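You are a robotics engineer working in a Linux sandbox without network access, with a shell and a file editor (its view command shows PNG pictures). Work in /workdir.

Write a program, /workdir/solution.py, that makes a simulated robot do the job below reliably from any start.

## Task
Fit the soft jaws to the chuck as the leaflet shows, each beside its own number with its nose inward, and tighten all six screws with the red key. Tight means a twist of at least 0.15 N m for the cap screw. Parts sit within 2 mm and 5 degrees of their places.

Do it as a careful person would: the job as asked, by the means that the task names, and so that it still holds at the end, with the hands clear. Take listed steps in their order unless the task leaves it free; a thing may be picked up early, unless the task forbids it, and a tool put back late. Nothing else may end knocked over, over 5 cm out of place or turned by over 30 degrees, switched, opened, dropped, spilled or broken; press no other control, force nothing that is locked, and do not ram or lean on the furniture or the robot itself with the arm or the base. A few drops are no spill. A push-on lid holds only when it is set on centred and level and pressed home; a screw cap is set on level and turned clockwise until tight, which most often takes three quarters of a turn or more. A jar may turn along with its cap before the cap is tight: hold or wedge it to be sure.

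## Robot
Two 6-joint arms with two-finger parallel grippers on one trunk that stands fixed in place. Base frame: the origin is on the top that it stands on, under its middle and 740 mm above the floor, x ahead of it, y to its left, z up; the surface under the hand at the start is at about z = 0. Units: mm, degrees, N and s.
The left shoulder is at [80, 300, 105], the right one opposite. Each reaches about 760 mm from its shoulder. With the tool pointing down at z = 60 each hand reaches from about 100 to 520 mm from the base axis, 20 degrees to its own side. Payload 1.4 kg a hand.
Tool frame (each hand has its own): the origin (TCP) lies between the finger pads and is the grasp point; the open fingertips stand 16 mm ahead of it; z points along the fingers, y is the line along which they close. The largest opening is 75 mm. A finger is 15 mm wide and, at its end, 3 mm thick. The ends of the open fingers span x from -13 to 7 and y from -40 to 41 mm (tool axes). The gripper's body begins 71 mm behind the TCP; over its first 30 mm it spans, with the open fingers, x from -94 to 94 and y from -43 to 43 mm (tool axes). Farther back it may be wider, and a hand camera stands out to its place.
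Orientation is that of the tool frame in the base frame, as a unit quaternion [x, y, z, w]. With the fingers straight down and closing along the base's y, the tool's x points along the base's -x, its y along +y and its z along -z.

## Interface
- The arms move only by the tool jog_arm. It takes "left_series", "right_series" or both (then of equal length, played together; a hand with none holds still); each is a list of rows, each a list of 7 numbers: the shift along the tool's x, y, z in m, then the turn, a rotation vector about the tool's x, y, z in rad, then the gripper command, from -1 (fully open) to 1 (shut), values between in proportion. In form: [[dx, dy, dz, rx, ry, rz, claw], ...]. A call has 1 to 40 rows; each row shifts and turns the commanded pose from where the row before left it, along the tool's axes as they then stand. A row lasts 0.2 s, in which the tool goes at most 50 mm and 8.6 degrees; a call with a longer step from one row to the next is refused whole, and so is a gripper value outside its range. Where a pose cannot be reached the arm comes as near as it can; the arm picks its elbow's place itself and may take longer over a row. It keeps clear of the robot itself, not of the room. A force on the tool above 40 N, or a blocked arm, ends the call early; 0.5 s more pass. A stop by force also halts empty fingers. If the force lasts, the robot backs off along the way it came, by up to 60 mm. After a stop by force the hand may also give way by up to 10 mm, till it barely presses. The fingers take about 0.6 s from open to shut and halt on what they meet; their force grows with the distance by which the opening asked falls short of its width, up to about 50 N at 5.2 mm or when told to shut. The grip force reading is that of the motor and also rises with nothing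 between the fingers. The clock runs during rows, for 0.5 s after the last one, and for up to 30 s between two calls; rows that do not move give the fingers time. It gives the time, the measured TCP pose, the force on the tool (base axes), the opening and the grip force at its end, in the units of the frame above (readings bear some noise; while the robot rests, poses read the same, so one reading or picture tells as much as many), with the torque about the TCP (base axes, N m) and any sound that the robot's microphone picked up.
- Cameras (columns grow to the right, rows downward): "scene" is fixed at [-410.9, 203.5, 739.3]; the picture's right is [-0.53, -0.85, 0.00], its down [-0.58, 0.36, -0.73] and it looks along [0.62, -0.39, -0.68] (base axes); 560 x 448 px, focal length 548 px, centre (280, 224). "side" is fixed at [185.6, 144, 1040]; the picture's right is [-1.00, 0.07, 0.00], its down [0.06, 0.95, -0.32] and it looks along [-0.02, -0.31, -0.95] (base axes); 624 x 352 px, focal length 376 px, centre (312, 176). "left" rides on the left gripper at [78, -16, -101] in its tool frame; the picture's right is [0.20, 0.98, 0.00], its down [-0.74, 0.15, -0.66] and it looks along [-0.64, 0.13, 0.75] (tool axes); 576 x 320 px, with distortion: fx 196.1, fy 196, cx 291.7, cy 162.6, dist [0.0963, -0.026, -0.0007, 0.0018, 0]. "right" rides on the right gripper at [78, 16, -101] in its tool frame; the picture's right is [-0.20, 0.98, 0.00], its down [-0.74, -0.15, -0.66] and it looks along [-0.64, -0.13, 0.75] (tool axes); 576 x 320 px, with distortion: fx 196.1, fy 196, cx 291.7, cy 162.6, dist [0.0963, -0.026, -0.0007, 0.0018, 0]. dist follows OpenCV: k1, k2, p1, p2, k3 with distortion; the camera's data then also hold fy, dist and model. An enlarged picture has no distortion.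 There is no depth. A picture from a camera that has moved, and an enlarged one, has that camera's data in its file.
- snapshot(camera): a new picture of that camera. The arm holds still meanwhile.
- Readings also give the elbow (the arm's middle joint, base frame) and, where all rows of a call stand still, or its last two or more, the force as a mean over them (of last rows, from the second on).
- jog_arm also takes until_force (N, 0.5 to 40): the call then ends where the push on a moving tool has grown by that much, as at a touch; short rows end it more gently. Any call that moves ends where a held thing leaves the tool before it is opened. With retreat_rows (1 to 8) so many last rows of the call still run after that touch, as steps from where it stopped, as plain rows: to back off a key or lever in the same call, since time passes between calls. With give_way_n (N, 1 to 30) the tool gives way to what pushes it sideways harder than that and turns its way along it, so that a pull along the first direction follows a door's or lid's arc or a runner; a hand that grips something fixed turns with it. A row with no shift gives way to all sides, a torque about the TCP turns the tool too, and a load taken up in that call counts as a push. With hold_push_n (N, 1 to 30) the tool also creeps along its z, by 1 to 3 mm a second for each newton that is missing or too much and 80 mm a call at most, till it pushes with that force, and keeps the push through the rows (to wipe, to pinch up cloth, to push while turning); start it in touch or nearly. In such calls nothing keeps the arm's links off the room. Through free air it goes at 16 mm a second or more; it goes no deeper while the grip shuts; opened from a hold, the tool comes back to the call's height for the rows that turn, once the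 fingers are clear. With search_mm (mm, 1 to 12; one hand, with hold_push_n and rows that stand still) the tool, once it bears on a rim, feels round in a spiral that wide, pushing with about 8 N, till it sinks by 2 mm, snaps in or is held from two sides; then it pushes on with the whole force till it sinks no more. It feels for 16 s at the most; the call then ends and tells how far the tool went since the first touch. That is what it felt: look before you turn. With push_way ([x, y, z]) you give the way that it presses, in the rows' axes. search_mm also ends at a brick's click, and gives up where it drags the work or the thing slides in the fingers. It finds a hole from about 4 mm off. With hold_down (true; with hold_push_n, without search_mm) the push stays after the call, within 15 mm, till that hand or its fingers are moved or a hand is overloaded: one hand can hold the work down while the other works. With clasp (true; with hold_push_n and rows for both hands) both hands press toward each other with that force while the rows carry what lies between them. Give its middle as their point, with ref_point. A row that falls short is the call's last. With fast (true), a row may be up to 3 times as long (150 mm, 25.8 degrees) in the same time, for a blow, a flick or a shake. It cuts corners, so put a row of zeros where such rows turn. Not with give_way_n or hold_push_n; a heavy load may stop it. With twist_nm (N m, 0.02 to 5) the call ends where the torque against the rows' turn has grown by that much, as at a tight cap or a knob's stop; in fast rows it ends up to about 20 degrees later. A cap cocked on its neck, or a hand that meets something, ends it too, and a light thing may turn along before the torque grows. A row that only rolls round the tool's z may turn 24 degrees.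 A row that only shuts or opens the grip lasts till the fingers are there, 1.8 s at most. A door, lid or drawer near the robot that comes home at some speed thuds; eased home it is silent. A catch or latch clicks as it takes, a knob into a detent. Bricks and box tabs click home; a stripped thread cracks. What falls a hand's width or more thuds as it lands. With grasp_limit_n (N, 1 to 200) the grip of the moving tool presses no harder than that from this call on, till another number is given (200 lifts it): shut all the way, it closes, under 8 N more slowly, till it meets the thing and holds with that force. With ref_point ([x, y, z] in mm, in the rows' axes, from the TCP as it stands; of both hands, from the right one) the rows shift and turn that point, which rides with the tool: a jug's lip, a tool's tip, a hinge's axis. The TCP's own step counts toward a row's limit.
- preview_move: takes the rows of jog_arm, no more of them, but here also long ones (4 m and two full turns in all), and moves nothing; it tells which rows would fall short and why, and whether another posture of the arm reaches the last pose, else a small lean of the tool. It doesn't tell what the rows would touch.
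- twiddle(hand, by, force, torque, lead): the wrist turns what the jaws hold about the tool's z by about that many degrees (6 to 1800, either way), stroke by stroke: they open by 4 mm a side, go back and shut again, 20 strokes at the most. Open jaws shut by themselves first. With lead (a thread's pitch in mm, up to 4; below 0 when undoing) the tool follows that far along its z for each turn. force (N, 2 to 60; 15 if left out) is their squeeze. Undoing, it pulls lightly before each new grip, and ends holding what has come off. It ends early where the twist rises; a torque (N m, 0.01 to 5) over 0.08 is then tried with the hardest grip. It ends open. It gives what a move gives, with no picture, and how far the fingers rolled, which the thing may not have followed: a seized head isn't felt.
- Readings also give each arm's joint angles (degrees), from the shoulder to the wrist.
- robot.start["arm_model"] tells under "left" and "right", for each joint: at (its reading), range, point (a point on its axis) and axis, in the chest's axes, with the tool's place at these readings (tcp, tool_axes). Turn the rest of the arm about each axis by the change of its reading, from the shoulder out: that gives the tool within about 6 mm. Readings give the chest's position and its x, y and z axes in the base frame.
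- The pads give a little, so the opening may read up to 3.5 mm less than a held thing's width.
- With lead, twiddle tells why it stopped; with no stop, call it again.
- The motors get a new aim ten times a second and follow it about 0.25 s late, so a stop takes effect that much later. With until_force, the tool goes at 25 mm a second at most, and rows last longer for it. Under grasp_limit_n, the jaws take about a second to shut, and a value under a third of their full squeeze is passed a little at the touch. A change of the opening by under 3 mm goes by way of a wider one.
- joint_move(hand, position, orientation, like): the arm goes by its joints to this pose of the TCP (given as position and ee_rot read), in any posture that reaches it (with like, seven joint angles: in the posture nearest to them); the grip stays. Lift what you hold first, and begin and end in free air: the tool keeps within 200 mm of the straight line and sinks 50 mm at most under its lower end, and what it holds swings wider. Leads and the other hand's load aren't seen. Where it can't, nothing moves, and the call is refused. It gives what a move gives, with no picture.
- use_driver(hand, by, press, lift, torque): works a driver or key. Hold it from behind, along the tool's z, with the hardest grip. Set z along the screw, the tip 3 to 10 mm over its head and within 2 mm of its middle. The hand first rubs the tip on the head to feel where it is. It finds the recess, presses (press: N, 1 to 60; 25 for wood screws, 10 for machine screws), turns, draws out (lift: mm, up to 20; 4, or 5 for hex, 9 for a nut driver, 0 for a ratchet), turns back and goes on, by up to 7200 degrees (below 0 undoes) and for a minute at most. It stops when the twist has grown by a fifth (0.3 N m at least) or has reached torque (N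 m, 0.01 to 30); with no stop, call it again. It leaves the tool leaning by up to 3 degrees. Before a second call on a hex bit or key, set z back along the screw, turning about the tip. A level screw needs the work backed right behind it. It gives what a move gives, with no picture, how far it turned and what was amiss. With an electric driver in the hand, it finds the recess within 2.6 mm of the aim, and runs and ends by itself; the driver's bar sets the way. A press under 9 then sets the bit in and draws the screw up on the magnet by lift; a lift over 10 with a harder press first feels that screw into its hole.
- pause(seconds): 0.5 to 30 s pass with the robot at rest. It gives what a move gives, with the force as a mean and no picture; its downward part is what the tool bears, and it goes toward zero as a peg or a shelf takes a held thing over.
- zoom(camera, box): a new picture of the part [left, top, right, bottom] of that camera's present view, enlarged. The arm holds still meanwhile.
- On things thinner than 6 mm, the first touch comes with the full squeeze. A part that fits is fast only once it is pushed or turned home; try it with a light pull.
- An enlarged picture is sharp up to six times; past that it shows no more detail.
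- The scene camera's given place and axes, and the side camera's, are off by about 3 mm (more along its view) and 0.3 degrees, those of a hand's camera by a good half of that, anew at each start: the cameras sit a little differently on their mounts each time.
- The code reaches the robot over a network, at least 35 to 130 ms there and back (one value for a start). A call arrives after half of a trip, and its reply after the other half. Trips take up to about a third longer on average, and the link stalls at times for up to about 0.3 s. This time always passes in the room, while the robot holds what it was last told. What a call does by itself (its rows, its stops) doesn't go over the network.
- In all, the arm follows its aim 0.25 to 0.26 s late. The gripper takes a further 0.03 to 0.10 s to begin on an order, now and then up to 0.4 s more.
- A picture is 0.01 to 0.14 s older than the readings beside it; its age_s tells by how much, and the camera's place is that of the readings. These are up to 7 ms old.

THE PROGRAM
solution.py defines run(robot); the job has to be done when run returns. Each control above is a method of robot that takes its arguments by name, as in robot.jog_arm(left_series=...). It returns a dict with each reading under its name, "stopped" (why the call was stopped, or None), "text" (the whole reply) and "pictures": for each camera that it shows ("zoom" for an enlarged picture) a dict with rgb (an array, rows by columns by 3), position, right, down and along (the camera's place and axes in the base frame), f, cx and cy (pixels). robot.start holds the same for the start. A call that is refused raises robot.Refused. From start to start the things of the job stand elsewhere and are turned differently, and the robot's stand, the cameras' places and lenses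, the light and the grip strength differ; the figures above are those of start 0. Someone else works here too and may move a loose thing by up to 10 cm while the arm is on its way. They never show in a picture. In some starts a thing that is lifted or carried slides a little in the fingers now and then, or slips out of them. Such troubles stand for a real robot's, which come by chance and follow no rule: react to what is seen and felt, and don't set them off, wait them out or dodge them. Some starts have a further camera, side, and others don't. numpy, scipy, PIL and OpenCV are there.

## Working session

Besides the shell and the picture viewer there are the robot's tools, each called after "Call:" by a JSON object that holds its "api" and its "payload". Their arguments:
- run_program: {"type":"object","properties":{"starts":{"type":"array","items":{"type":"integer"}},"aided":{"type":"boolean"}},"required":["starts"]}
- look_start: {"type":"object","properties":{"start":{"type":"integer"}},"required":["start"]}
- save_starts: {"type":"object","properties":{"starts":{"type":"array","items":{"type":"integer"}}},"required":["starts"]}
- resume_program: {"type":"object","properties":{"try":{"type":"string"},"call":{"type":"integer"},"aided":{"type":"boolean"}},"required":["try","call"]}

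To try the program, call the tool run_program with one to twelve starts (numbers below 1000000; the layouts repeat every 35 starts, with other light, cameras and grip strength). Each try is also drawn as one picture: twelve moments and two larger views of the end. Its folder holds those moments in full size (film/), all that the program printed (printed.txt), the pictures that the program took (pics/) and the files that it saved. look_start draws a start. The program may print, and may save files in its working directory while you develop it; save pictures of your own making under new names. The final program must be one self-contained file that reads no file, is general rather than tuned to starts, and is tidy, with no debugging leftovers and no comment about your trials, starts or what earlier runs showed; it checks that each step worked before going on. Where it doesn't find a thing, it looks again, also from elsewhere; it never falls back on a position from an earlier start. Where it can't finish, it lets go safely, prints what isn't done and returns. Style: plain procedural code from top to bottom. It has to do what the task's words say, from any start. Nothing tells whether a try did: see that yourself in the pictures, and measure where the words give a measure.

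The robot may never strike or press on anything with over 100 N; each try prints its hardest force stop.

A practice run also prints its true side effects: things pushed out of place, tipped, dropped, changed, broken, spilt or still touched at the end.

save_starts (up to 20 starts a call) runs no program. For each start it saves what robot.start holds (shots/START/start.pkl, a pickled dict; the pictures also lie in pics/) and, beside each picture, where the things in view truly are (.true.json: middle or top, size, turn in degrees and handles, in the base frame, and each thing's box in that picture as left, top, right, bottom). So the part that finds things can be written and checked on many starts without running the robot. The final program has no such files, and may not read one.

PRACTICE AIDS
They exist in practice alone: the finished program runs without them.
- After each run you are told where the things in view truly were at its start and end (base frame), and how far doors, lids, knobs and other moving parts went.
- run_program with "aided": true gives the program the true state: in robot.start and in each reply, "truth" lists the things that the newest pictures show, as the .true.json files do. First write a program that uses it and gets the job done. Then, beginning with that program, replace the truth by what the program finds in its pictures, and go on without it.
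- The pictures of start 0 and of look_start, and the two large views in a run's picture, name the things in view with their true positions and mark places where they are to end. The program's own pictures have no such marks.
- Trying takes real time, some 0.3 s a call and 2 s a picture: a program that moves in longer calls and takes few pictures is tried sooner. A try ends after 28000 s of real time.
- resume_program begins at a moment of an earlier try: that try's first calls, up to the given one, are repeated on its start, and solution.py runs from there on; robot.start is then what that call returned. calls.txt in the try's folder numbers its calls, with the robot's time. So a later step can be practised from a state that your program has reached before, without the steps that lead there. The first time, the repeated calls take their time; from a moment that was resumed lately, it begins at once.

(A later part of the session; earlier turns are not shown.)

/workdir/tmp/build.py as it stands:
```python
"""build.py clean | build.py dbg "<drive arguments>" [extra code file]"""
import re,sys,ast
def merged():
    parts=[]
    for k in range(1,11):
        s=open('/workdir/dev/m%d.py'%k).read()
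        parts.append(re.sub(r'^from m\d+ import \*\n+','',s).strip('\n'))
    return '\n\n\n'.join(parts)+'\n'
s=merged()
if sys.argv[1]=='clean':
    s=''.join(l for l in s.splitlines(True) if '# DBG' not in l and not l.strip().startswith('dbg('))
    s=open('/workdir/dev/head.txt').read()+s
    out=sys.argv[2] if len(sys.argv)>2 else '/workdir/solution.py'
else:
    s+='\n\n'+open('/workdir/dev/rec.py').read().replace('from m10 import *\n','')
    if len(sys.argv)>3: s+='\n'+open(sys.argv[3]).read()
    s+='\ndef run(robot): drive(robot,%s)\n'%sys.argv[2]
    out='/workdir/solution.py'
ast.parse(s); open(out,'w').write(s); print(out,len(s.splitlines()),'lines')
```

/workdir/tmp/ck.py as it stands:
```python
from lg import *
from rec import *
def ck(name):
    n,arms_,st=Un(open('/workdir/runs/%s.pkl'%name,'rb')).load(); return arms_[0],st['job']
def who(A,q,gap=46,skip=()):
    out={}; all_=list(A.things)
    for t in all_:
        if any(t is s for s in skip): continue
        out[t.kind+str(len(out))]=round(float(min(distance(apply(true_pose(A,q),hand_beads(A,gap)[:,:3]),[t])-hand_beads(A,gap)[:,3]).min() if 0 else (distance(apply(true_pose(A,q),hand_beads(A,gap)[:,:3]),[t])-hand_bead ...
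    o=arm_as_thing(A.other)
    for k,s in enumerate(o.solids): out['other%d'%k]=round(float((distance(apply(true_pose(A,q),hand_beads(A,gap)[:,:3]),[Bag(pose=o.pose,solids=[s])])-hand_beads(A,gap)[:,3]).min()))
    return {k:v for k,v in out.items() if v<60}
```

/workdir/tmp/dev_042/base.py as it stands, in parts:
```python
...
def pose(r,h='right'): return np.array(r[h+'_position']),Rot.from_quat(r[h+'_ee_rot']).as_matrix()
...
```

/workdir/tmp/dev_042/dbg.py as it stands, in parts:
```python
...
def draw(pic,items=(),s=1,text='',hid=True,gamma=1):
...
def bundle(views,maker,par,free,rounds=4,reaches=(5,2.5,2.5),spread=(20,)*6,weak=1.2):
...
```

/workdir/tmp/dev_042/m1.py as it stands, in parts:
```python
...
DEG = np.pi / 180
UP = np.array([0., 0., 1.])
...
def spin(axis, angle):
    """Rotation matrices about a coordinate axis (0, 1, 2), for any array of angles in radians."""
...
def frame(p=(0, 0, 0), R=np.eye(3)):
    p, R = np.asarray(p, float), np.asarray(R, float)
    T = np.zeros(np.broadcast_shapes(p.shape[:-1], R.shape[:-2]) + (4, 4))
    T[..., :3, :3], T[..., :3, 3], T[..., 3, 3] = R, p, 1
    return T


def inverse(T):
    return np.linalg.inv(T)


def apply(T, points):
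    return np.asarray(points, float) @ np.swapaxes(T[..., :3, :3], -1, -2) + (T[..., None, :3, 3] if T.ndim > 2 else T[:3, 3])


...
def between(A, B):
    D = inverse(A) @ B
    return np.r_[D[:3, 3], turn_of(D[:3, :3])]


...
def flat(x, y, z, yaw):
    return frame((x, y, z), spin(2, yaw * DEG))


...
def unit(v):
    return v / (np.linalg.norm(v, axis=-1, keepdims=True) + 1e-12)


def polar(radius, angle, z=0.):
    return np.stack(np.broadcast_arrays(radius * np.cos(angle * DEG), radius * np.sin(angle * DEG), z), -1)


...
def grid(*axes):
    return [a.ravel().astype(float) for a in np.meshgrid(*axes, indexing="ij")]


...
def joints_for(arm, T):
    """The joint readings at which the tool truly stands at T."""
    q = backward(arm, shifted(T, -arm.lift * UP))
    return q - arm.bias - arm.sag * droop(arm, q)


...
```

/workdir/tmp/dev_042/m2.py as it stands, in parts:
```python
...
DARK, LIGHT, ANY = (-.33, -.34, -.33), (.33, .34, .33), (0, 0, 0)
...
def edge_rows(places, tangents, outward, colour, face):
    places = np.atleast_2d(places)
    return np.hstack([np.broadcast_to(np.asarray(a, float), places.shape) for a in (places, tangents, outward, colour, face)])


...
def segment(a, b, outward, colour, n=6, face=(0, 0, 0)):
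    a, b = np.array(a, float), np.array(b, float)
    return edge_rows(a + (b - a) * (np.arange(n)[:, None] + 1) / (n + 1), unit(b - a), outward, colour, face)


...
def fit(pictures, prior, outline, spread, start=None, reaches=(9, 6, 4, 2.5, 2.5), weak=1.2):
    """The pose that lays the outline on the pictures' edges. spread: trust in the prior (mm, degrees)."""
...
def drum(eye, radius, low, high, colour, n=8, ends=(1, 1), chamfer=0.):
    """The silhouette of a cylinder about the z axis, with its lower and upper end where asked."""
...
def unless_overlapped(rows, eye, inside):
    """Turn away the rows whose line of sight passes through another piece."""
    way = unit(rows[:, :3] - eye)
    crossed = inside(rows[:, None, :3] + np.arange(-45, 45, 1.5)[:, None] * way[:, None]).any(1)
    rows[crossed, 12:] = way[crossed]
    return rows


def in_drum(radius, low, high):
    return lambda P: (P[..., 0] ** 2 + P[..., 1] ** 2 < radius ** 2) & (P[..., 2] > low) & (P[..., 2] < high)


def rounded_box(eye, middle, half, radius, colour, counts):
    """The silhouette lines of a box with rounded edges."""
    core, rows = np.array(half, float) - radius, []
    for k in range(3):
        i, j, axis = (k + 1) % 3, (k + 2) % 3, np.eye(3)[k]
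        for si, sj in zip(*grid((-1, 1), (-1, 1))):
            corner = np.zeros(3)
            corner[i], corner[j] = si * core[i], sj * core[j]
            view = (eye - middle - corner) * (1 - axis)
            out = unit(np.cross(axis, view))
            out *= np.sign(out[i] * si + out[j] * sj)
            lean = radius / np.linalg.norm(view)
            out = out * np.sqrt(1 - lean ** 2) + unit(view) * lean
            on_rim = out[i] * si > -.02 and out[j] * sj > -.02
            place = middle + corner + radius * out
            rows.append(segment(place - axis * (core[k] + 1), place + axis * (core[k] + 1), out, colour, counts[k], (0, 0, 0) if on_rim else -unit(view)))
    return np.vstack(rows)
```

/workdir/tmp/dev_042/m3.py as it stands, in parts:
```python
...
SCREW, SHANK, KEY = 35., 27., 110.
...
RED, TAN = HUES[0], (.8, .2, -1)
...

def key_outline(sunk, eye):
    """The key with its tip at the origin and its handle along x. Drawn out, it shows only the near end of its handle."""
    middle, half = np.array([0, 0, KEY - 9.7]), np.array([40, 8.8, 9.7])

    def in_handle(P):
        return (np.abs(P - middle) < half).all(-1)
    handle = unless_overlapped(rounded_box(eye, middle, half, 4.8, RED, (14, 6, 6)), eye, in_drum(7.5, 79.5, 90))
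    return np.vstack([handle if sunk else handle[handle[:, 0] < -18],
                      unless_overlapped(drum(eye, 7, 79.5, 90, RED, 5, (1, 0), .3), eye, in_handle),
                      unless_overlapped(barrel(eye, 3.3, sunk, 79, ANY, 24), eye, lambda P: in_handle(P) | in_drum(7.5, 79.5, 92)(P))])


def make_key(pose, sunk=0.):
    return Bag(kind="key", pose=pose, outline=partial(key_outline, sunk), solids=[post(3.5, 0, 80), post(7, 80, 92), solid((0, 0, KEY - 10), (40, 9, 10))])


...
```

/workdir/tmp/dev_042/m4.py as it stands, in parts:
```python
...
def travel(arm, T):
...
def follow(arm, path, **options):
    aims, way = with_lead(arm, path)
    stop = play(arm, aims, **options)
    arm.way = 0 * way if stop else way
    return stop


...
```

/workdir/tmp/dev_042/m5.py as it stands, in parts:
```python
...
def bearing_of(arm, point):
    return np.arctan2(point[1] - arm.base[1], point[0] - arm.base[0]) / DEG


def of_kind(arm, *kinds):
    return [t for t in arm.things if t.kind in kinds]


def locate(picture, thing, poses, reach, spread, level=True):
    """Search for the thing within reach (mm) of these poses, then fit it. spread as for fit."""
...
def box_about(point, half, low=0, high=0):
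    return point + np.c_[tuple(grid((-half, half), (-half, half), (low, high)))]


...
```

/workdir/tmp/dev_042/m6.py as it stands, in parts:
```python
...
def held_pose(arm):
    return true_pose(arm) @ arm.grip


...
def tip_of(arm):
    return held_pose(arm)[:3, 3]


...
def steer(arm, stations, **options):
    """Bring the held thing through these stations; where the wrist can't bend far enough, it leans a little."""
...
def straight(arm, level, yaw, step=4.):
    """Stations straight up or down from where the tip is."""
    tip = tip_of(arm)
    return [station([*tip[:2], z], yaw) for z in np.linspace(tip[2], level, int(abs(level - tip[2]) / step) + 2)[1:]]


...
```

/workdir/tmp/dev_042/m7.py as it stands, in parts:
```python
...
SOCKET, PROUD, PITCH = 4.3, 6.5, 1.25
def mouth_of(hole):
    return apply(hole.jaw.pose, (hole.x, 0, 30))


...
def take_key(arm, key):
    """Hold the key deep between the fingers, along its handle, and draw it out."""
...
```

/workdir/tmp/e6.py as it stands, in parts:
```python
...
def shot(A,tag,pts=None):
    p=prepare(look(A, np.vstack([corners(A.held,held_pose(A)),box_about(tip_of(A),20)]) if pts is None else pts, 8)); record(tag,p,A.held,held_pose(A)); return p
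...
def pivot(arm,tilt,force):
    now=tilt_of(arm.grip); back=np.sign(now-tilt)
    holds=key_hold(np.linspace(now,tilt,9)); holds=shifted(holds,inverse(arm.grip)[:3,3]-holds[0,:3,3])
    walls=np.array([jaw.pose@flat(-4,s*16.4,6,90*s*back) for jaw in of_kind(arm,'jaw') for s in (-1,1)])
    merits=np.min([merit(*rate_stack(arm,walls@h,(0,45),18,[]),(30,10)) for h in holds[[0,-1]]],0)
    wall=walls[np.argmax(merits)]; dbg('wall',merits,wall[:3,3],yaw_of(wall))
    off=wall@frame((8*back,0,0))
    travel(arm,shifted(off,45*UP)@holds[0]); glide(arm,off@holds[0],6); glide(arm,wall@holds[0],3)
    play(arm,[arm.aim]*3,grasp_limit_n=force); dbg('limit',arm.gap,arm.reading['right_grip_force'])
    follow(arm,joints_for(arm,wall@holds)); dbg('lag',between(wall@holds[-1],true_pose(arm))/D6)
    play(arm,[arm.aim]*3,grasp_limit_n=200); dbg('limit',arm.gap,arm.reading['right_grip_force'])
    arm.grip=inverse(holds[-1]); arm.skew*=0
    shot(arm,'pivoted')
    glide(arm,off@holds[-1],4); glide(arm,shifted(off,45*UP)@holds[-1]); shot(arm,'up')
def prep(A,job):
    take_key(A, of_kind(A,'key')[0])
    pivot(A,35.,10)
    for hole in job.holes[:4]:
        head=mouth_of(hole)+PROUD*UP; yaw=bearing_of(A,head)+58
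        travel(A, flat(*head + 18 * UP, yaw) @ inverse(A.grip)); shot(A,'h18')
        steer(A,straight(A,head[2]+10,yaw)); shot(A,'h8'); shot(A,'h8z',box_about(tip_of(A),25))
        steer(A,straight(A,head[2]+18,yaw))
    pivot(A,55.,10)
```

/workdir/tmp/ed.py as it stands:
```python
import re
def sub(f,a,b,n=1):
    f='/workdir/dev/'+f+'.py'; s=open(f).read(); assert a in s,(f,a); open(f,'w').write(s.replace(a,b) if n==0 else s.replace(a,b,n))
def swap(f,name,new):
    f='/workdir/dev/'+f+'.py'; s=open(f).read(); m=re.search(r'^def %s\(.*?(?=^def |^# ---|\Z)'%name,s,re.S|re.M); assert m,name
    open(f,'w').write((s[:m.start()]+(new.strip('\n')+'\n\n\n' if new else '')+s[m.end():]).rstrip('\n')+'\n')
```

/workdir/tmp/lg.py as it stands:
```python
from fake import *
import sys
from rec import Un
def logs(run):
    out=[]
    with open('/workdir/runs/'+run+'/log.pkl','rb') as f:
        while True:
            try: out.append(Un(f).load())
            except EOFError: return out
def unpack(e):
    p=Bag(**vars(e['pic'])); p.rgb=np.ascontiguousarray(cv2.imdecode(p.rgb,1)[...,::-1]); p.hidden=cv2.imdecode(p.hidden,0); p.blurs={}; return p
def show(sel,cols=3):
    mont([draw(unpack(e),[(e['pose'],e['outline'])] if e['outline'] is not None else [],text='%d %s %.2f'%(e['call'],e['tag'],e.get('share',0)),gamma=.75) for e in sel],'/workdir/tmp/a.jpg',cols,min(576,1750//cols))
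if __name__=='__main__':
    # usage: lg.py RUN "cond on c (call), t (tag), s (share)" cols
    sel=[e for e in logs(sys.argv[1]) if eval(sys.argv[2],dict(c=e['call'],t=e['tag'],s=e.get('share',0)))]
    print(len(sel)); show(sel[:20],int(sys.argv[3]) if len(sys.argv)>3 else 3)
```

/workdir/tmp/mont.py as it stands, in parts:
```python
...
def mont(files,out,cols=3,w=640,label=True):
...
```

```bash
cd /workdir/tmp; cat ../dev/dbg.py | head -40; cat > k8.py <<'E'
from ed import *
swap('m3','key_outline','''
def hex_shaft(eye, low, high, end):
    """The silhouette of the key's shaft, with the near edges of its lower end if asked."""
    angles = 60 * np.arange(6)
    side = np.sign((polar(1, angles + 30) * (eye - polar(2.97, angles + 30))).sum(1))
    rows = [segment(polar(3.43, a, low), polar(3.43, a, high), polar(1, a), ANY, 24) for a, s, before in zip(angles, side, np.roll(side, 1)) if s != before]
    return np.vstack(rows + [segment(polar(3.43, a, low), polar(3.43, a + 60, low), -UP, ANY, 4, polar(1, a + 30)) for a in angles if end])


def key_outline(sunk, eye):
    """The key with its tip at the origin and its handle along x. In the hand it shows only the near end of its handle."""
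    middle, half, held = np.array([0, 0, KEY - 9.7]), np.array([40, 8.8, 9.7]), sunk < 10

    def in_handle(P):
        return (np.abs(P - middle) < half).all(-1)
    handle = unless_overlapped(rounded_box(eye, middle, half, 4.8, RED, (14, 6, 6)), eye, in_drum(7.5, 79.5, 90))
    return np.vstack([handle[handle[:, 0] < -18] if held else handle,
                      unless_overlapped(drum(eye, 7, 79.5, 90, RED, 5, (1, 0), .3), eye, in_handle),
                      unless_overlapped(hex_shaft(eye, sunk, 79, held), eye, lambda P: in_handle(P) | in_drum(7.5, 79.5, 92)(P))])
''')
sub('m2',"lean = radius / np.linalg.norm(view)","lean = radius / max(np.linalg.norm(view), radius)")
E
python k8.py; cat > k9.py <<'E'
from ck import *
A,job=ck('042_start106/s16')
L=[e for e in logs('044_start106') if e['tag'] in('h8','h8z','h18','up')]
ims=[]; key=make_key(np.eye(4))
for i,e in enumerate(L):
    if e['tag']=='h8z': continue
    p=unpack(e); pics=[p]+([unpack(L[i+1])] if e['tag']=='h8' else [])
    pin=frame((-5,0,100)); poses=[e['pose']@pin@frame(R=spin(1,a*DEG))@inverse(pin) for a in range(-15,16,3)]
    f=locate(p,key,poses,5,(5,5,5,3,5,2),False)
    if len(pics)>1: f=fit(pics,f.pose,key.outline,(5,5,5,3,5,2),reaches=(5,3,2.5,2.5))
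    g=inverse(p.pose@inverse(A.mount))@f.pose
    print(e['call'],e['tag'],round(f.share,2),f.count,'tip in tool',g[:3,3],'handle',apply(g,(0,0,100)),'rot',between(e['pose'],f.pose)[3:]/DEG,f.doubt)
    if len(pics)>1:
        ims+= [draw(q,[(f.pose,key.outline)],gamma=.75) for q in pics]
mont(ims[:6],'/workdir/tmp/a.jpg',2,860)
E
python k9.py
```

```text
import sys; sys.path.insert(0,'/workdir/tmp')
from m2 import *
from mont import mont
import pickle
np.set_printoptions(precision=2,suppress=True,linewidth=200)
def draw(pic,items=(),s=1,text='',hid=True,gamma=1):
    im=cv2.resize(pic.rgb[...,::-1],None,fx=s,fy=s,interpolation=cv2.INTER_CUBIC)
    if gamma!=1: im=(255*(im/255.)**gamma).astype('u1')
    if hid:
        cs,_=cv2.findContours(cv2.resize(pic.hidden,None,fx=s,fy=s,interpolation=cv2.INTER_NEAREST),cv2.RETR_LIST,cv2.CHAIN_APPROX_SIMPLE); cv2.drawContours(im,cs,-1,(255,0,255),1)
    for k,(T,M) in enumerate(items):
        for a in lay_outline(pic,T,M)[2]: cv2.circle(im,(int(((a[0]+.5)*s-.5)*16),int(((a[1]+.5)*s-.5)*16)),12,[(0,255,0),(0,255,255),(255,255,0),(0,128,255)][k%4],-1,cv2.LINE_AA,4)
    if text: cv2.putText(im,text,(4,16),0,0.5,(0,255,255),1)
    return im
def bundle(views,maker,par,free,rounds=4,reaches=(5,2.5,2.5),spread=(20,)*6,weak=1.2):
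    par=dict(par)
    def get(p,v,pic):
        M=maker(**p,**(v[2] if len(v)>2 else {})); return M(inverse(inverse(pic.pose)@v[1])[:3,3]) if callable(M) else M
    priors=[v[1].copy() for v in views]
    for rd in range(rounds):
        H=np.eye(len(free))*1; b=np.zeros(len(free)); gg=[]
        for v,pr in zip(views,priors):
            f=fit(v[0],pr,maker(**par,**(v[2] if len(v)>2 else {})),spread,start=v[1],reaches=reaches,weak=weak); T=v[1]=f.pose; gg.append(f.share)
            if not f.found: continue
            Js=[];Jp=[];R=[];Wt=[]
            for pic,P,q,n,w,idx in f.found:
                M=get(par,v,pic); Ms=[get({**par,k:par[k]+.01},v,pic) for k in free]
                r,J=edge_slopes(pic,T,M[idx,:3],q,n)
                Jp.append(J); Js.append(np.array([((m[idx,:3]-M[idx,:3])*J[:,:3]).sum(1)/.01 for m in Ms]).T); R.append(r); Wt.append(w/(1+(r/1.5)**2)**2)
            Js,Jp,R,Wt=np.vstack(Js),np.vstack(Jp),np.concatenate(R),np.concatenate(Wt)
            tr=np.diag(1/np.r_[spread[:3],np.array(spread[3:])*DEG]**2)
            A=np.linalg.inv(Jp.T@(Jp*Wt[:,None])+tr); B=Js.T@(Jp*Wt[:,None])
            H+=Js.T@(Js*Wt[:,None])-B@A@B.T; b+=Js.T@(Wt*R)-B@A@(Jp.T@(Wt*R)-tr@between(pr,T))
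        for k,x in zip(free,np.linalg.solve(H,b)): par[k]+=x
    print('share',np.array(gg),{k:round(float(par[k]),2) for k in free})
    print('sd',np.sqrt(np.diag(np.linalg.inv(H))).round(2))
    return par
441 up 0.8 64 tip in tool [62.01  0.98 70.63] handle [-7.03  1.6  -1.7 ] rot [-0.45  8.66 -1.25] [0.84 0.15 0.62 0.18 0.55 0.5 ]
443 h18 0.75 61 tip in tool [61.65  0.85 72.54] handle [-8.51  1.11  1.29] rot [-0.22  9.56 -0.87] [0.88 0.17 0.65 0.19 0.6  0.52]
445 h8 0.67 77 tip in tool [58.63 -0.07 77.69] handle [-11.77   0.55   6.66] rot [-0.29  9.75  0.74] [0.56 0.13 0.44 0.15 0.5  0.47]
449 h18 0.77 62 tip in tool [60.71  0.55 75.28] handle [-10.33   0.61   4.91] rot [-0.05 10.27 -0.18] [0.78 0.17 0.52 0.19 0.55 0.49]
451 h8 0.74 85 tip in tool [59.88  0.68 76.75] handle [-11.35   0.28   6.55] rot [ 0.23 10.42 -0.03] [0.51 0.1  0.4  0.14 0.49 0.45]
455 h18 0.79 64 tip in tool [60.48  0.54 74.78] handle [-9.92  0.82  3.76] rot [-0.19  9.75 -0.25] [0.77 0.18 0.57 0.2  0.58 0.53]
457 h8 0.71 86 tip in tool [63.74  1.66 65.81] handle [-3.82  2.3  -7.91] rot [-0.55  7.49 -2.83] [0.79 0.09 0.73 0.12 0.65 0.51]
461 h18 0.8 65 tip in tool [57.57 -0.   78.34] handle [-12.15   0.43   6.66] rot [-0.2   9.21  0.61] [0.56 0.19 0.45 0.21 0.5  0.5 ]
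463 h8 0.68 78 tip in tool [61.82  1.36 68.62] handle [-5.76  1.83 -5.08] rot [-0.41  7.52 -2.22] [0.83 0.1  0.77 0.14 0.68 0.53]
475 up 0.76 71 tip in tool [66.15 -0.05 69.62] handle [-11.96   0.85   7.19] rot [-0.56 -3.63  1.47] [0.37 0.16 0.24 0.2  0.51 0.46]
```

View /workdir/tmp/a.jpg

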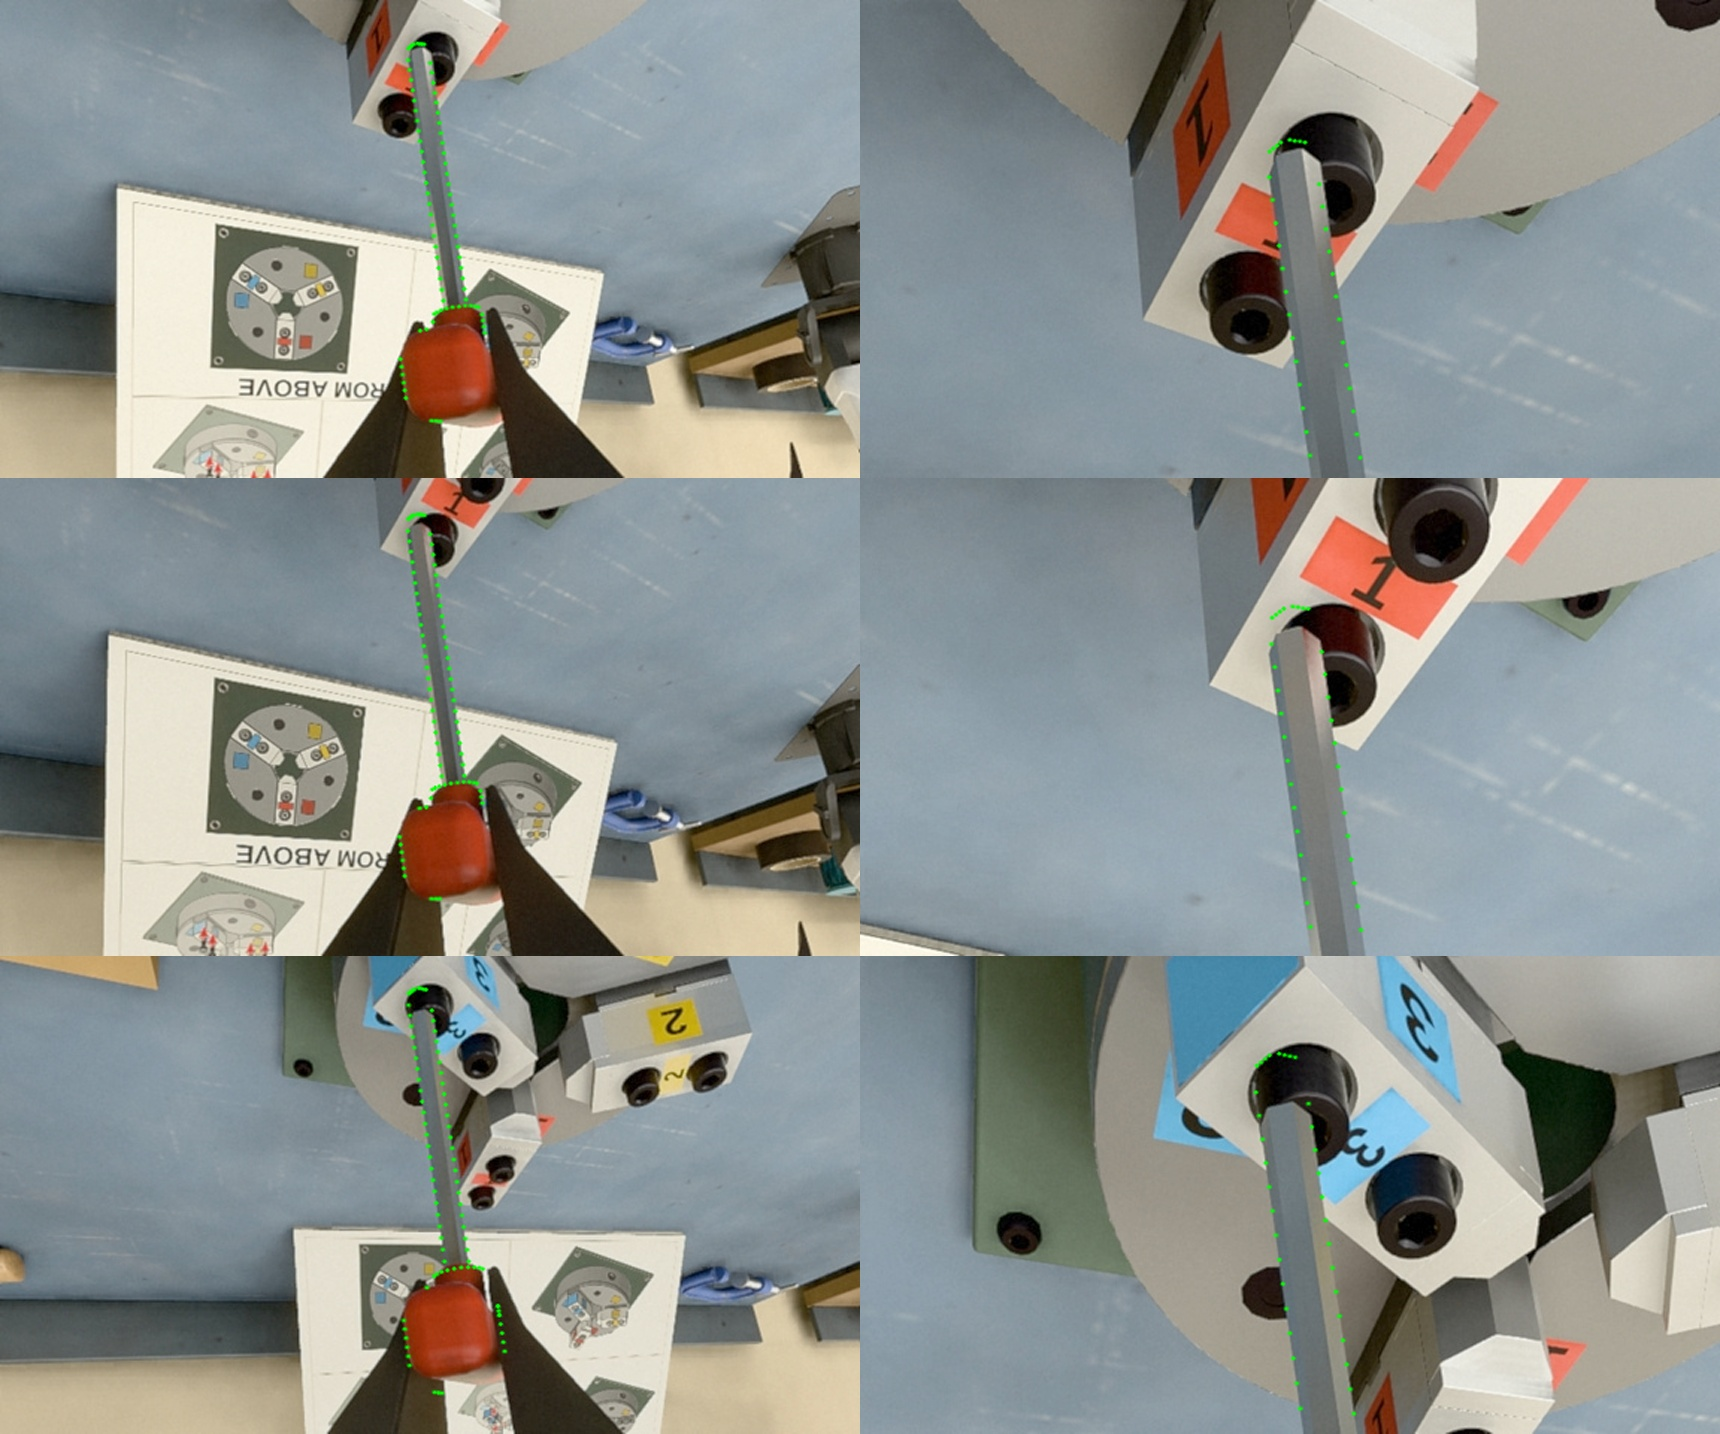

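```bash
cd /workdir/tmp; cat > k8.py <<'E'
from ed import *
sub('m2','''counts[k], (0, 0, 0) if on_rim else -unit(view)))
    return''','''counts[k], (0, 0, 0) if on_rim else -unit(view)))
    for signs in np.c_[tuple(grid(*[(-1, 1)] * 3))]:
        view = eye - middle - signs * core
        across, lean = unit(np.cross(view, UP)), radius / max(np.linalg.norm(view), radius)
        out = polar(np.sqrt(1 - lean ** 2), np.arange(0, 360, 15), lean) @ [across, np.cross(unit(view), across), unit(view)]
        rows.append(edge_rows(middle + signs * core + radius * out, unit(np.cross(view, out)), out, colour, -unit(view) * (out * signs < 0).any(1)[:, None]))
    return''')
sub('m2',"place - axis * (core[k] + 1), place + axis * (core[k] + 1)","place - axis * core[k], place + axis * core[k]")
E
python k8.py; python - <<'E'
s=open('/workdir/tmp/e6.py').read()
s=s.replace("follow(arm,joints_for(arm,wall@holds));","follow(arm,joints_for(arm,wall@frame(np.linspace(0,-16*back,9)[:,None]*[1,0,0])@holds));")
s=s[:s.index('def prep')]+'''
def three(A,tag):
    shot(A,tag+'w'); shot(A,tag+'h',apply(held_pose(A),box_about(np.array([-36,0,100]),11,-11,11))); shot(A,tag+'t',box_about(tip_of(A),22))
def prep(A,job):
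    take_key(A, of_kind(A,'key')[0]); three(A,'a')
    pivot(A,35.,10); three(A,'b')
    for hole in job.holes[:6]:
        head=mouth_of(hole)+PROUD*UP; yaw=bearing_of(A,head)+58
        travel(A, flat(*head + 18 * UP, yaw) @ inverse(A.grip))
        steer(A,straight(A,head[2]+10,yaw)); three(A,'c')
        steer(A,straight(A,head[2]+18,yaw))
    pivot(A,55.,10); three(A,'d')
'''
open('/workdir/tmp/e6.py','w').write(s)
E
python build.py dbg "resume='042_start106/s16',steps=0,prep=prep" e6.py
```

```text
/workdir/solution.py 2180 lines
```

Call:
{"api": "resume_program", "payload": {"try": "042_start106", "call": 423}}

```text
start 106: the program ran to its end; ended at 696 s after 73 calls; force stops 0; side effects: ch key is still touched; picture: runs/045_start106/film.png
truly, at the start (base frame, mm): soft jaw middle [199.0, -69.0, 15.0], turned 177.0 degrees; soft jaw middle [184.0, 120.0, 15.0], turned 107.0 degrees; soft jaw middle [295.0, 20.0, 15.0], turned 133.0 degrees; cap screw middle [439.0, -322.0, 16.0], turned -16.0 degrees; cap screw middle [370.0, -396.0, 18.0], turned -167.0 degrees; cap screw middle [433.0, -461.0, 18.0], turned 34.0 degrees; cap screw middle [426.0, -242.0, 18.0], turned -93.0 degrees; cap screw middle [520.0, -286.0, 24.0], turned 45.0 degrees; cap screw middle [646.0, -213.0, 18.0], turned -124.0 degrees; chuck leaflet middle [512.0, 200.0, 133.0], turned -40.0 degrees; t-handle hex key middle [651.0, -368.0, 65.0], turned -45.0 degrees; g clamp middle [233.0, 488.0, 13.0], turned -60.0 degrees
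truly, at the end (base frame, mm): soft jaw middle [383.0, -112.0, 77.0], turned 45.0 degrees; soft jaw middle [305.0, -133.0, 77.0], turned 165.0 degrees; soft jaw middle [362.0, -190.0, 77.0], turned -75.0 degrees; cap screw middle [284.0, -127.0, 81.0], turned -110.0 degrees; cap screw middle [368.0, -211.0, 81.0], turned -150.0 degrees; cap screw middle [380.0, -115.0, 81.0], turned 114.0 degrees; cap screw middle [361.0, -186.0, 81.0], turned -21.0 degrees; cap screw middle [398.0, -97.0, 81.0], turned 93.0 degrees; cap screw middle [309.0, -134.0, 81.0], turned -143.0 degrees; t-handle hex key middle [338.0, -208.0, 168.0], turned 15.0 degrees; g clamp middle [233.0, 488.0, 13.0], turned -60.0 degrees; duct tape middle [-85.0, 820.0, 24.0], turned -45.0 degrees
Not done: 0 jaws aren't fitted, 0 screws aren't in and 6 aren't tight.
```

```bash
cd /workdir/tmp; cat ../runs/045_start106/dbg.txt; python lg.py 045_start106 "len(t)==2 and (t[0] in 'abd' or c<459)" 3
```

```text
key hover 0.0 55.0 0.8018018018018018 89 [ 7.19  1.21 -1.97 -0.16  0.47 -0.7 ] [1.64 0.2  0.32 0.13 0.29 0.17]
grasp key 17.3 53.6
in hand 0.89 90 [-1.06  0.15 -2.1  -0.49  2.71  0.32] gap 17.3
      crept [-0.    1.01 -2.11]
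wall [ 1.96 -9.   -9.   -9.   -9.    1.59] [ 387.36 -196.92   68.  ] 15.095875947702085
limit 17.7 13.3
lag [ 2.06 -0.53 -8.8  -0.19 -2.37  0.2 ]
limit 17.3 53.8
wall [-9.    1.92 -9.   -9.    1.47 -9.  ] [ 355.69 -205.46   68.  ] 15.095875947702085
limit 17.7 13.3
lag [-0.1   1.02 12.22  0.    1.92 -0.11]
limit 17.3 52.9
16
```

View /workdir/tmp/a.jpg

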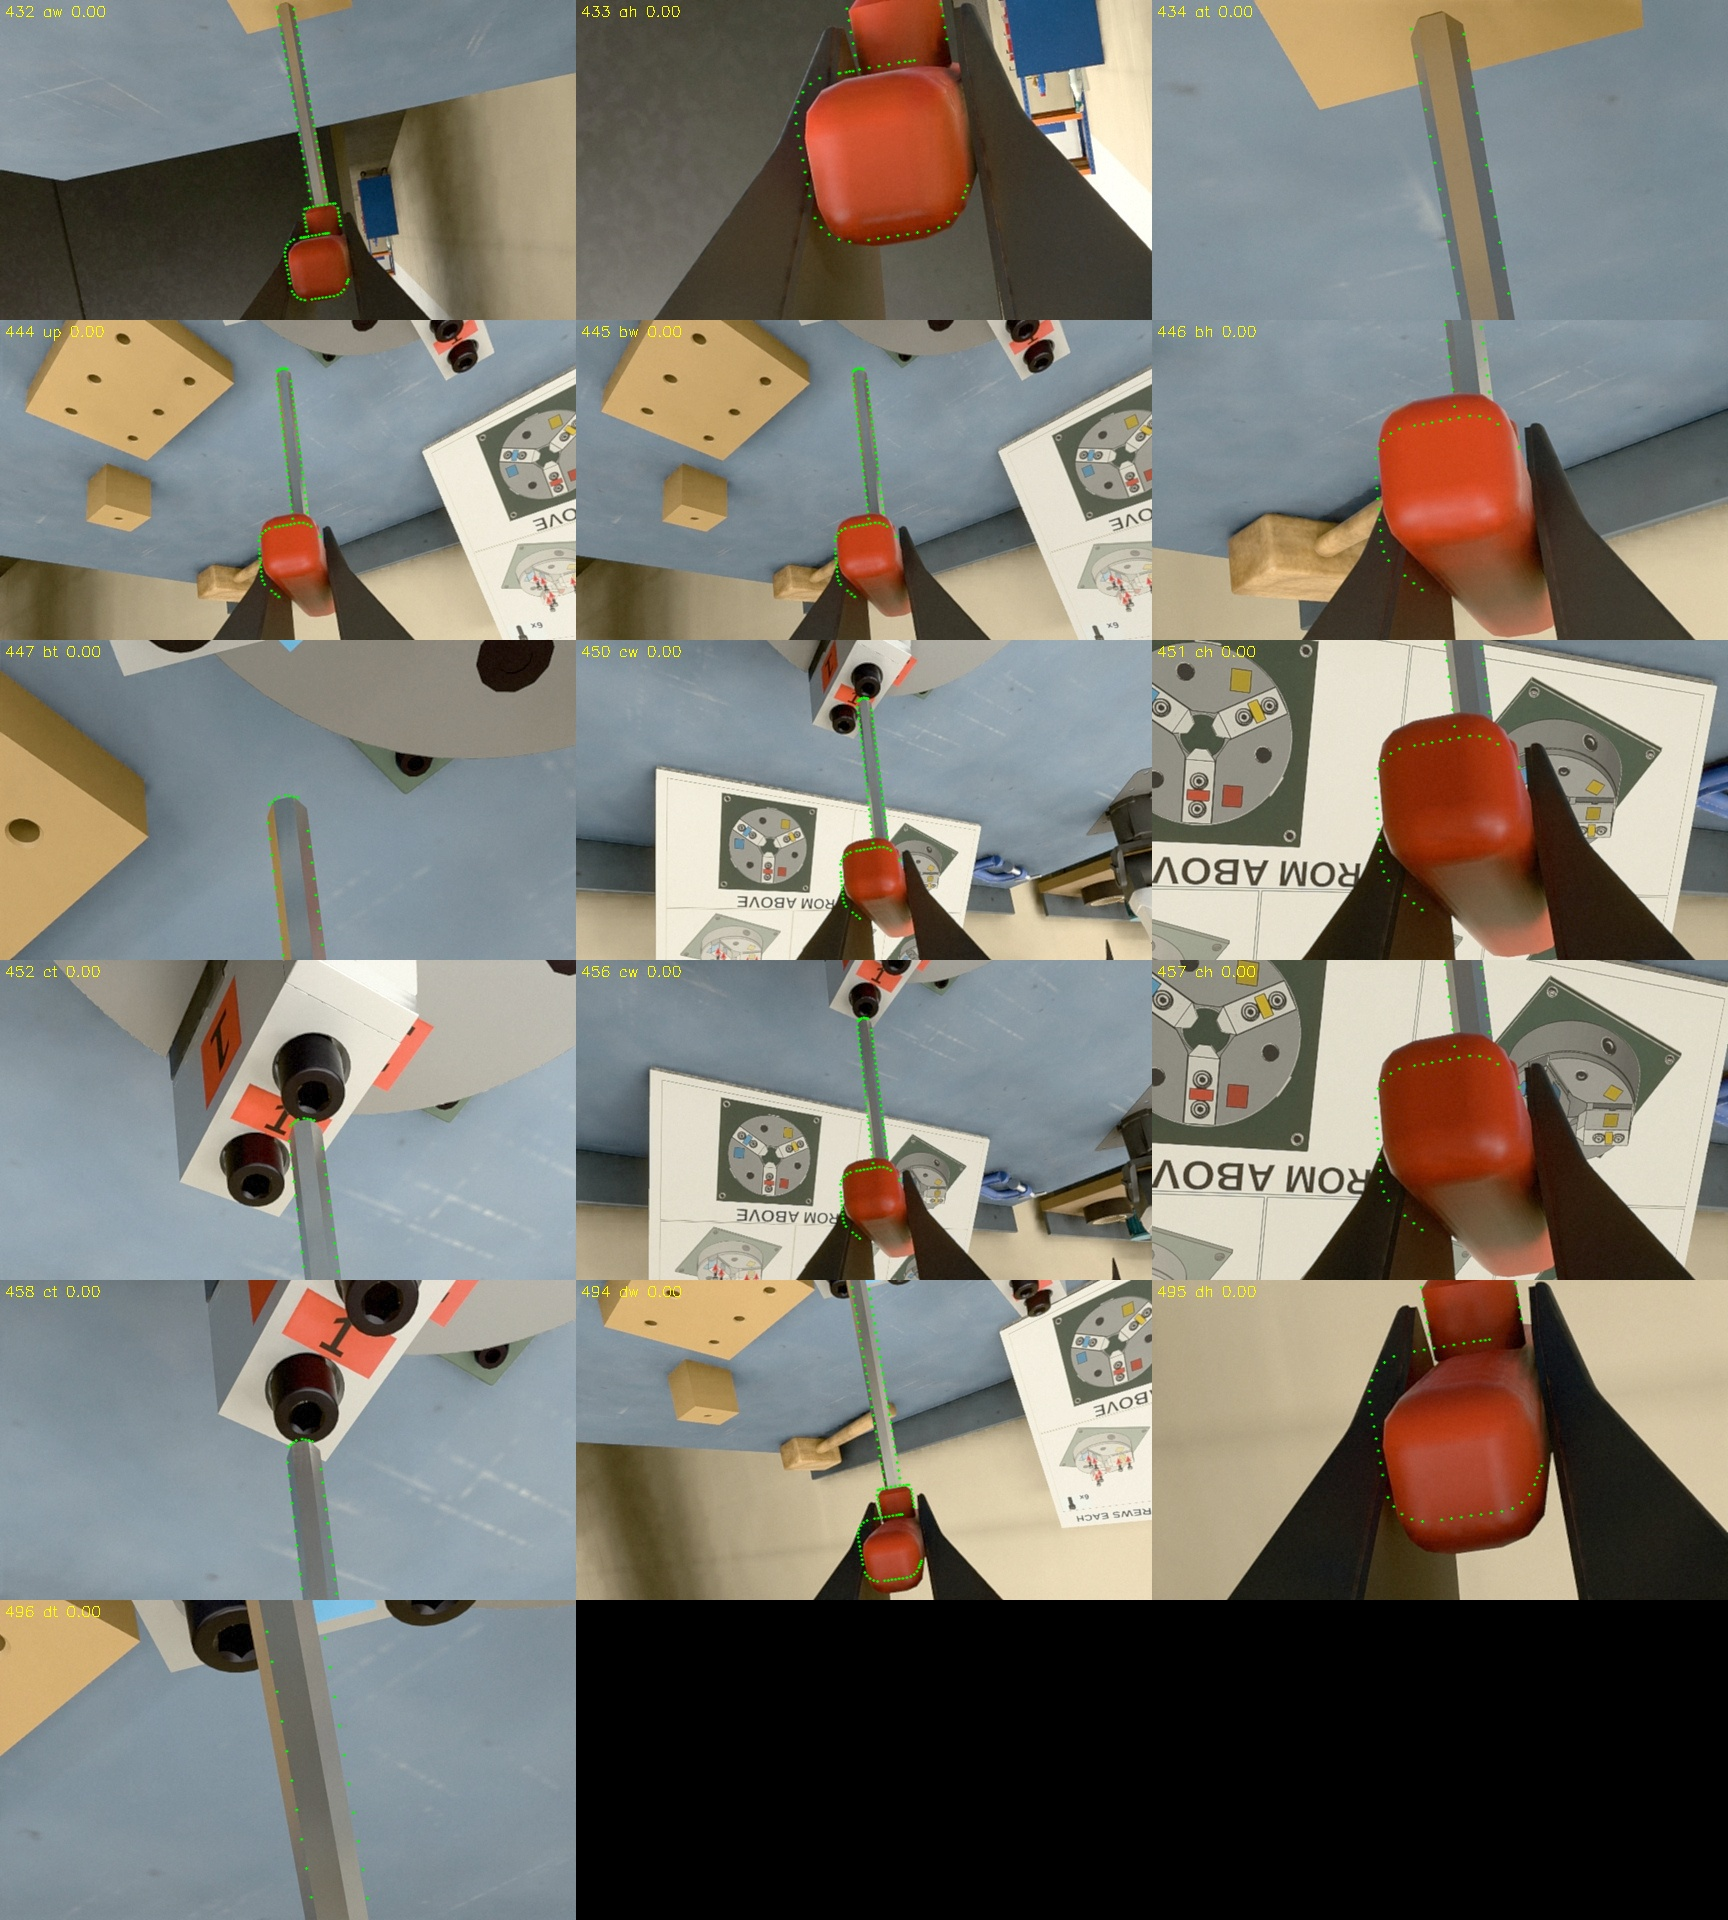

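```bash
cd /workdir/tmp; cat > k9.py <<'E'
from ck import *
from dbg import bundle
A,job=ck('042_start106/s16')
L=[e for e in logs('045_start106') if len(e['tag'])==2 and e['tag']!='up']
def maker(hx=40,hy=8.8,hz=9.7,rad=4.8,zc=100.3,rs=3.43,rc=7,zl=79.5):
    def o(eye):
        middle, half = np.array([0, 0, zc]), np.array([hx,hy,hz])
        def in_handle(P): return (np.abs(P - np.array([0,0,100.3])) < (40,8.8,9.7)).all(-1)
        handle = unless_overlapped(rounded_box(eye, middle, half, rad, RED, (14, 6, 6)), eye, in_drum(7.5, 79.5, 90))
        hide=~((handle[:,0]<-22)|((handle[:,2]>102)&(handle[:,1]*np.sign(eye[1])<3)))
        handle[hide,12:]=-unit(eye-middle)
        sh=hex_shaft(eye,0,79,True); sh[:,:2]*=rs/3.43
        return np.vstack([handle, unless_overlapped(drum(eye, rc, zl, 90, RED, 5, (1, 0), .3), eye, in_handle),
                      unless_overlapped(sh, eye, lambda P: in_handle(P) | in_drum(7.5, 79.5, 92)(P))])
    return o
views=[]
for i in range(0,len(L),3):
    pics=[unpack(e) for e in L[i:i+3]]
    pin=frame((-5,0,100)); poses=[L[i]['pose']@pin@frame(R=spin(1,a*DEG))@inverse(pin) for a in range(-6,7,3)]
    f=locate(pics[0],Bag(outline=maker()),poses,5,(5,2,5,1,5,1),False)
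    f=fit(pics,f.pose,maker(),(5,2,5,1,5,1),reaches=(9,5,3,2.5,2.5))
    views.append([pics,f.pose])
def rep(par):
  for e,v in zip(L[::3],views):
    f=fit(v[0],v[1],maker(**par),(5,2,5,1,5,1),reaches=(5,3,2.5,2.5)); v[1]=f.pose
    g=inverse(v[0][0].pose@inverse(A.mount))@f.pose
    print(e['call'],e['tag'],round(f.share,2),f.count,'tip in tool',g[:3,3],'handle',apply(g,(0,0,100)),'tilt %.1f'%(np.arctan2(g[0,2],g[2,2])/DEG),'y axis',g[:3,1]/DEG,f.doubt)
rep({})
par=bundle(views,maker,dict(hx=40,hy=8.8,hz=9.7,rad=4.8,zc=100.3,rs=3.43,rc=7,zl=79.5),['hy','hz','rad','rs','rc','zl','zc'],rounds=5,spread=(5,2,5,1,5,1))
rep(par)
mont([draw(q,[(v[1],maker(**par))],gamma=.75) for v in (views[0],views[1],views[-1]) for q in v[0][1:]],'/workdir/tmp/a.jpg',2,860)
E
python k9.py
```

```text
432 aw 0.76 121 tip in tool [76.65 -0.23 59.87] handle [-8.71  0.23  7.78] tilt -121.4 y axis [ 0.46 57.29 -0.26] [0.54 0.08 0.18 0.08 0.4  0.18]
445 bw 0.79 142 tip in tool [46.71 -0.28 87.84] handle [-9.11  0.76  4.88] tilt -146.1 y axis [ 0.51 57.29  0.38] [0.16 0.06 0.09 0.07 0.06 0.14]
450 cw 0.77 144 tip in tool [49.55  0.55 84.87] handle [-7.27  1.36  2.59] tilt -145.4 y axis [-0.18 57.29  0.69] [0.16 0.06 0.09 0.06 0.06 0.11]
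456 cw 0.75 139 tip in tool [48.94  0.48 85.54] handle [-7.77  1.19  3.17] tilt -145.5 y axis [-0.14 57.29  0.59] [0.2  0.07 0.09 0.07 0.06 0.12]
462 cw 0.74 138 tip in tool [50.01  0.37 84.4 ] handle [-6.94  1.45  2.21] tilt -145.3 y axis [-0.06 57.29  0.8 ] [0.23 0.07 0.1  0.07 0.06 0.12]
468 cw 0.76 140 tip in tool [47.13  0.34 87.4 ] handle [-8.89  0.81  4.57] tilt -145.9 y axis [-0.01 57.29  0.33] [0.17 0.07 0.09 0.06 0.06 0.11]
474 cw 0.7 130 tip in tool [51.25  0.67 83.03] handle [-6.29  1.63  1.25] tilt -144.9 y axis [-0.04 57.29  0.7 ] [0.19 0.06 0.09 0.06 0.06 0.12]
480 cw 0.73 133 tip in tool [49.63  0.34 84.74] handle [-7.21  1.38  2.48] tilt -145.4 y axis [-0.07 57.29  0.78] [0.19 0.07 0.09 0.06 0.06 0.11]
494 dw 0.65 97 tip in tool [79.19 -0.1  53.74] handle [-10.42  -0.12   9.35] tilt -116.3 y axis [ 0.35 57.29 -0.74] [0.47 0.09 0.15 0.08 0.34 0.18]
share [0.9  0.91 0.97 0.94 0.9  0.87 0.92 0.89 0.89] {'hy': 8.73, 'hz': 9.84, 'rad': 5.96, 'rs': 3.65, 'rc': 6.9, 'zl': 79.65, 'zc': 100.48}
sd [0.07 0.08 0.1  0.02 0.06 0.5  0.58]
432 aw 0.88 154 tip in tool [76.2  -0.42 59.82] handle [-6.98  0.63  4.32] tilt -123.7 y axis [ 0.51 57.29  0.32] [0.52 0.08 0.17 0.06 0.33 0.14]
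445 bw 0.92 162 tip in tool [46.47  0.03 88.33] handle [-8.66  0.29  4.9 ] tilt -146.5 y axis [ 0.1  57.3   0.12] [0.16 0.05 0.09 0.06 0.05 0.12]
450 cw 0.97 179 tip in tool [49.24  0.49 85.47] handle [-7.1   0.81  2.85] tilt -145.7 y axis [-0.24 57.29  0.38] [0.16 0.05 0.08 0.05 0.05 0.1 ]
456 cw 0.94 174 tip in tool [48.68  0.39 86.08] handle [-7.45  0.72  3.32] tilt -145.9 y axis [-0.16 57.29  0.33] [0.19 0.05 0.08 0.05 0.05 0.11]
462 cw 0.91 168 tip in tool [49.77  0.58 84.86] handle [-6.79  0.93  2.4 ] tilt -145.6 y axis [-0.19 57.29  0.37] [0.24 0.06 0.09 0.06 0.06 0.11]
468 cw 0.87 160 tip in tool [46.95  0.24 87.8 ] handle [-8.48  0.35  4.57] tilt -146.3 y axis [-0.1  57.3   0.14] [0.17 0.06 0.09 0.06 0.05 0.11]
474 cw 0.92 168 tip in tool [49.38  0.52 85.31] handle [-7.03  0.82  2.74] tilt -145.7 y axis [-0.16 57.29  0.31] [0.16 0.05 0.08 0.05 0.05 0.1 ]
480 cw 0.9 164 tip in tool [48.94  0.45 85.72] handle [-7.25  0.76  3.  ] tilt -145.8 y axis [-0.15 57.29  0.31] [0.17 0.05 0.09 0.05 0.05 0.1 ]
494 dw 0.88 134 tip in tool [80.6   0.49 52.21] handle [-7.99  0.41  5.82] tilt -117.6 y axis [ 0.2  57.29 -0.47] [0.43 0.07 0.14 0.07 0.32 0.16]
```

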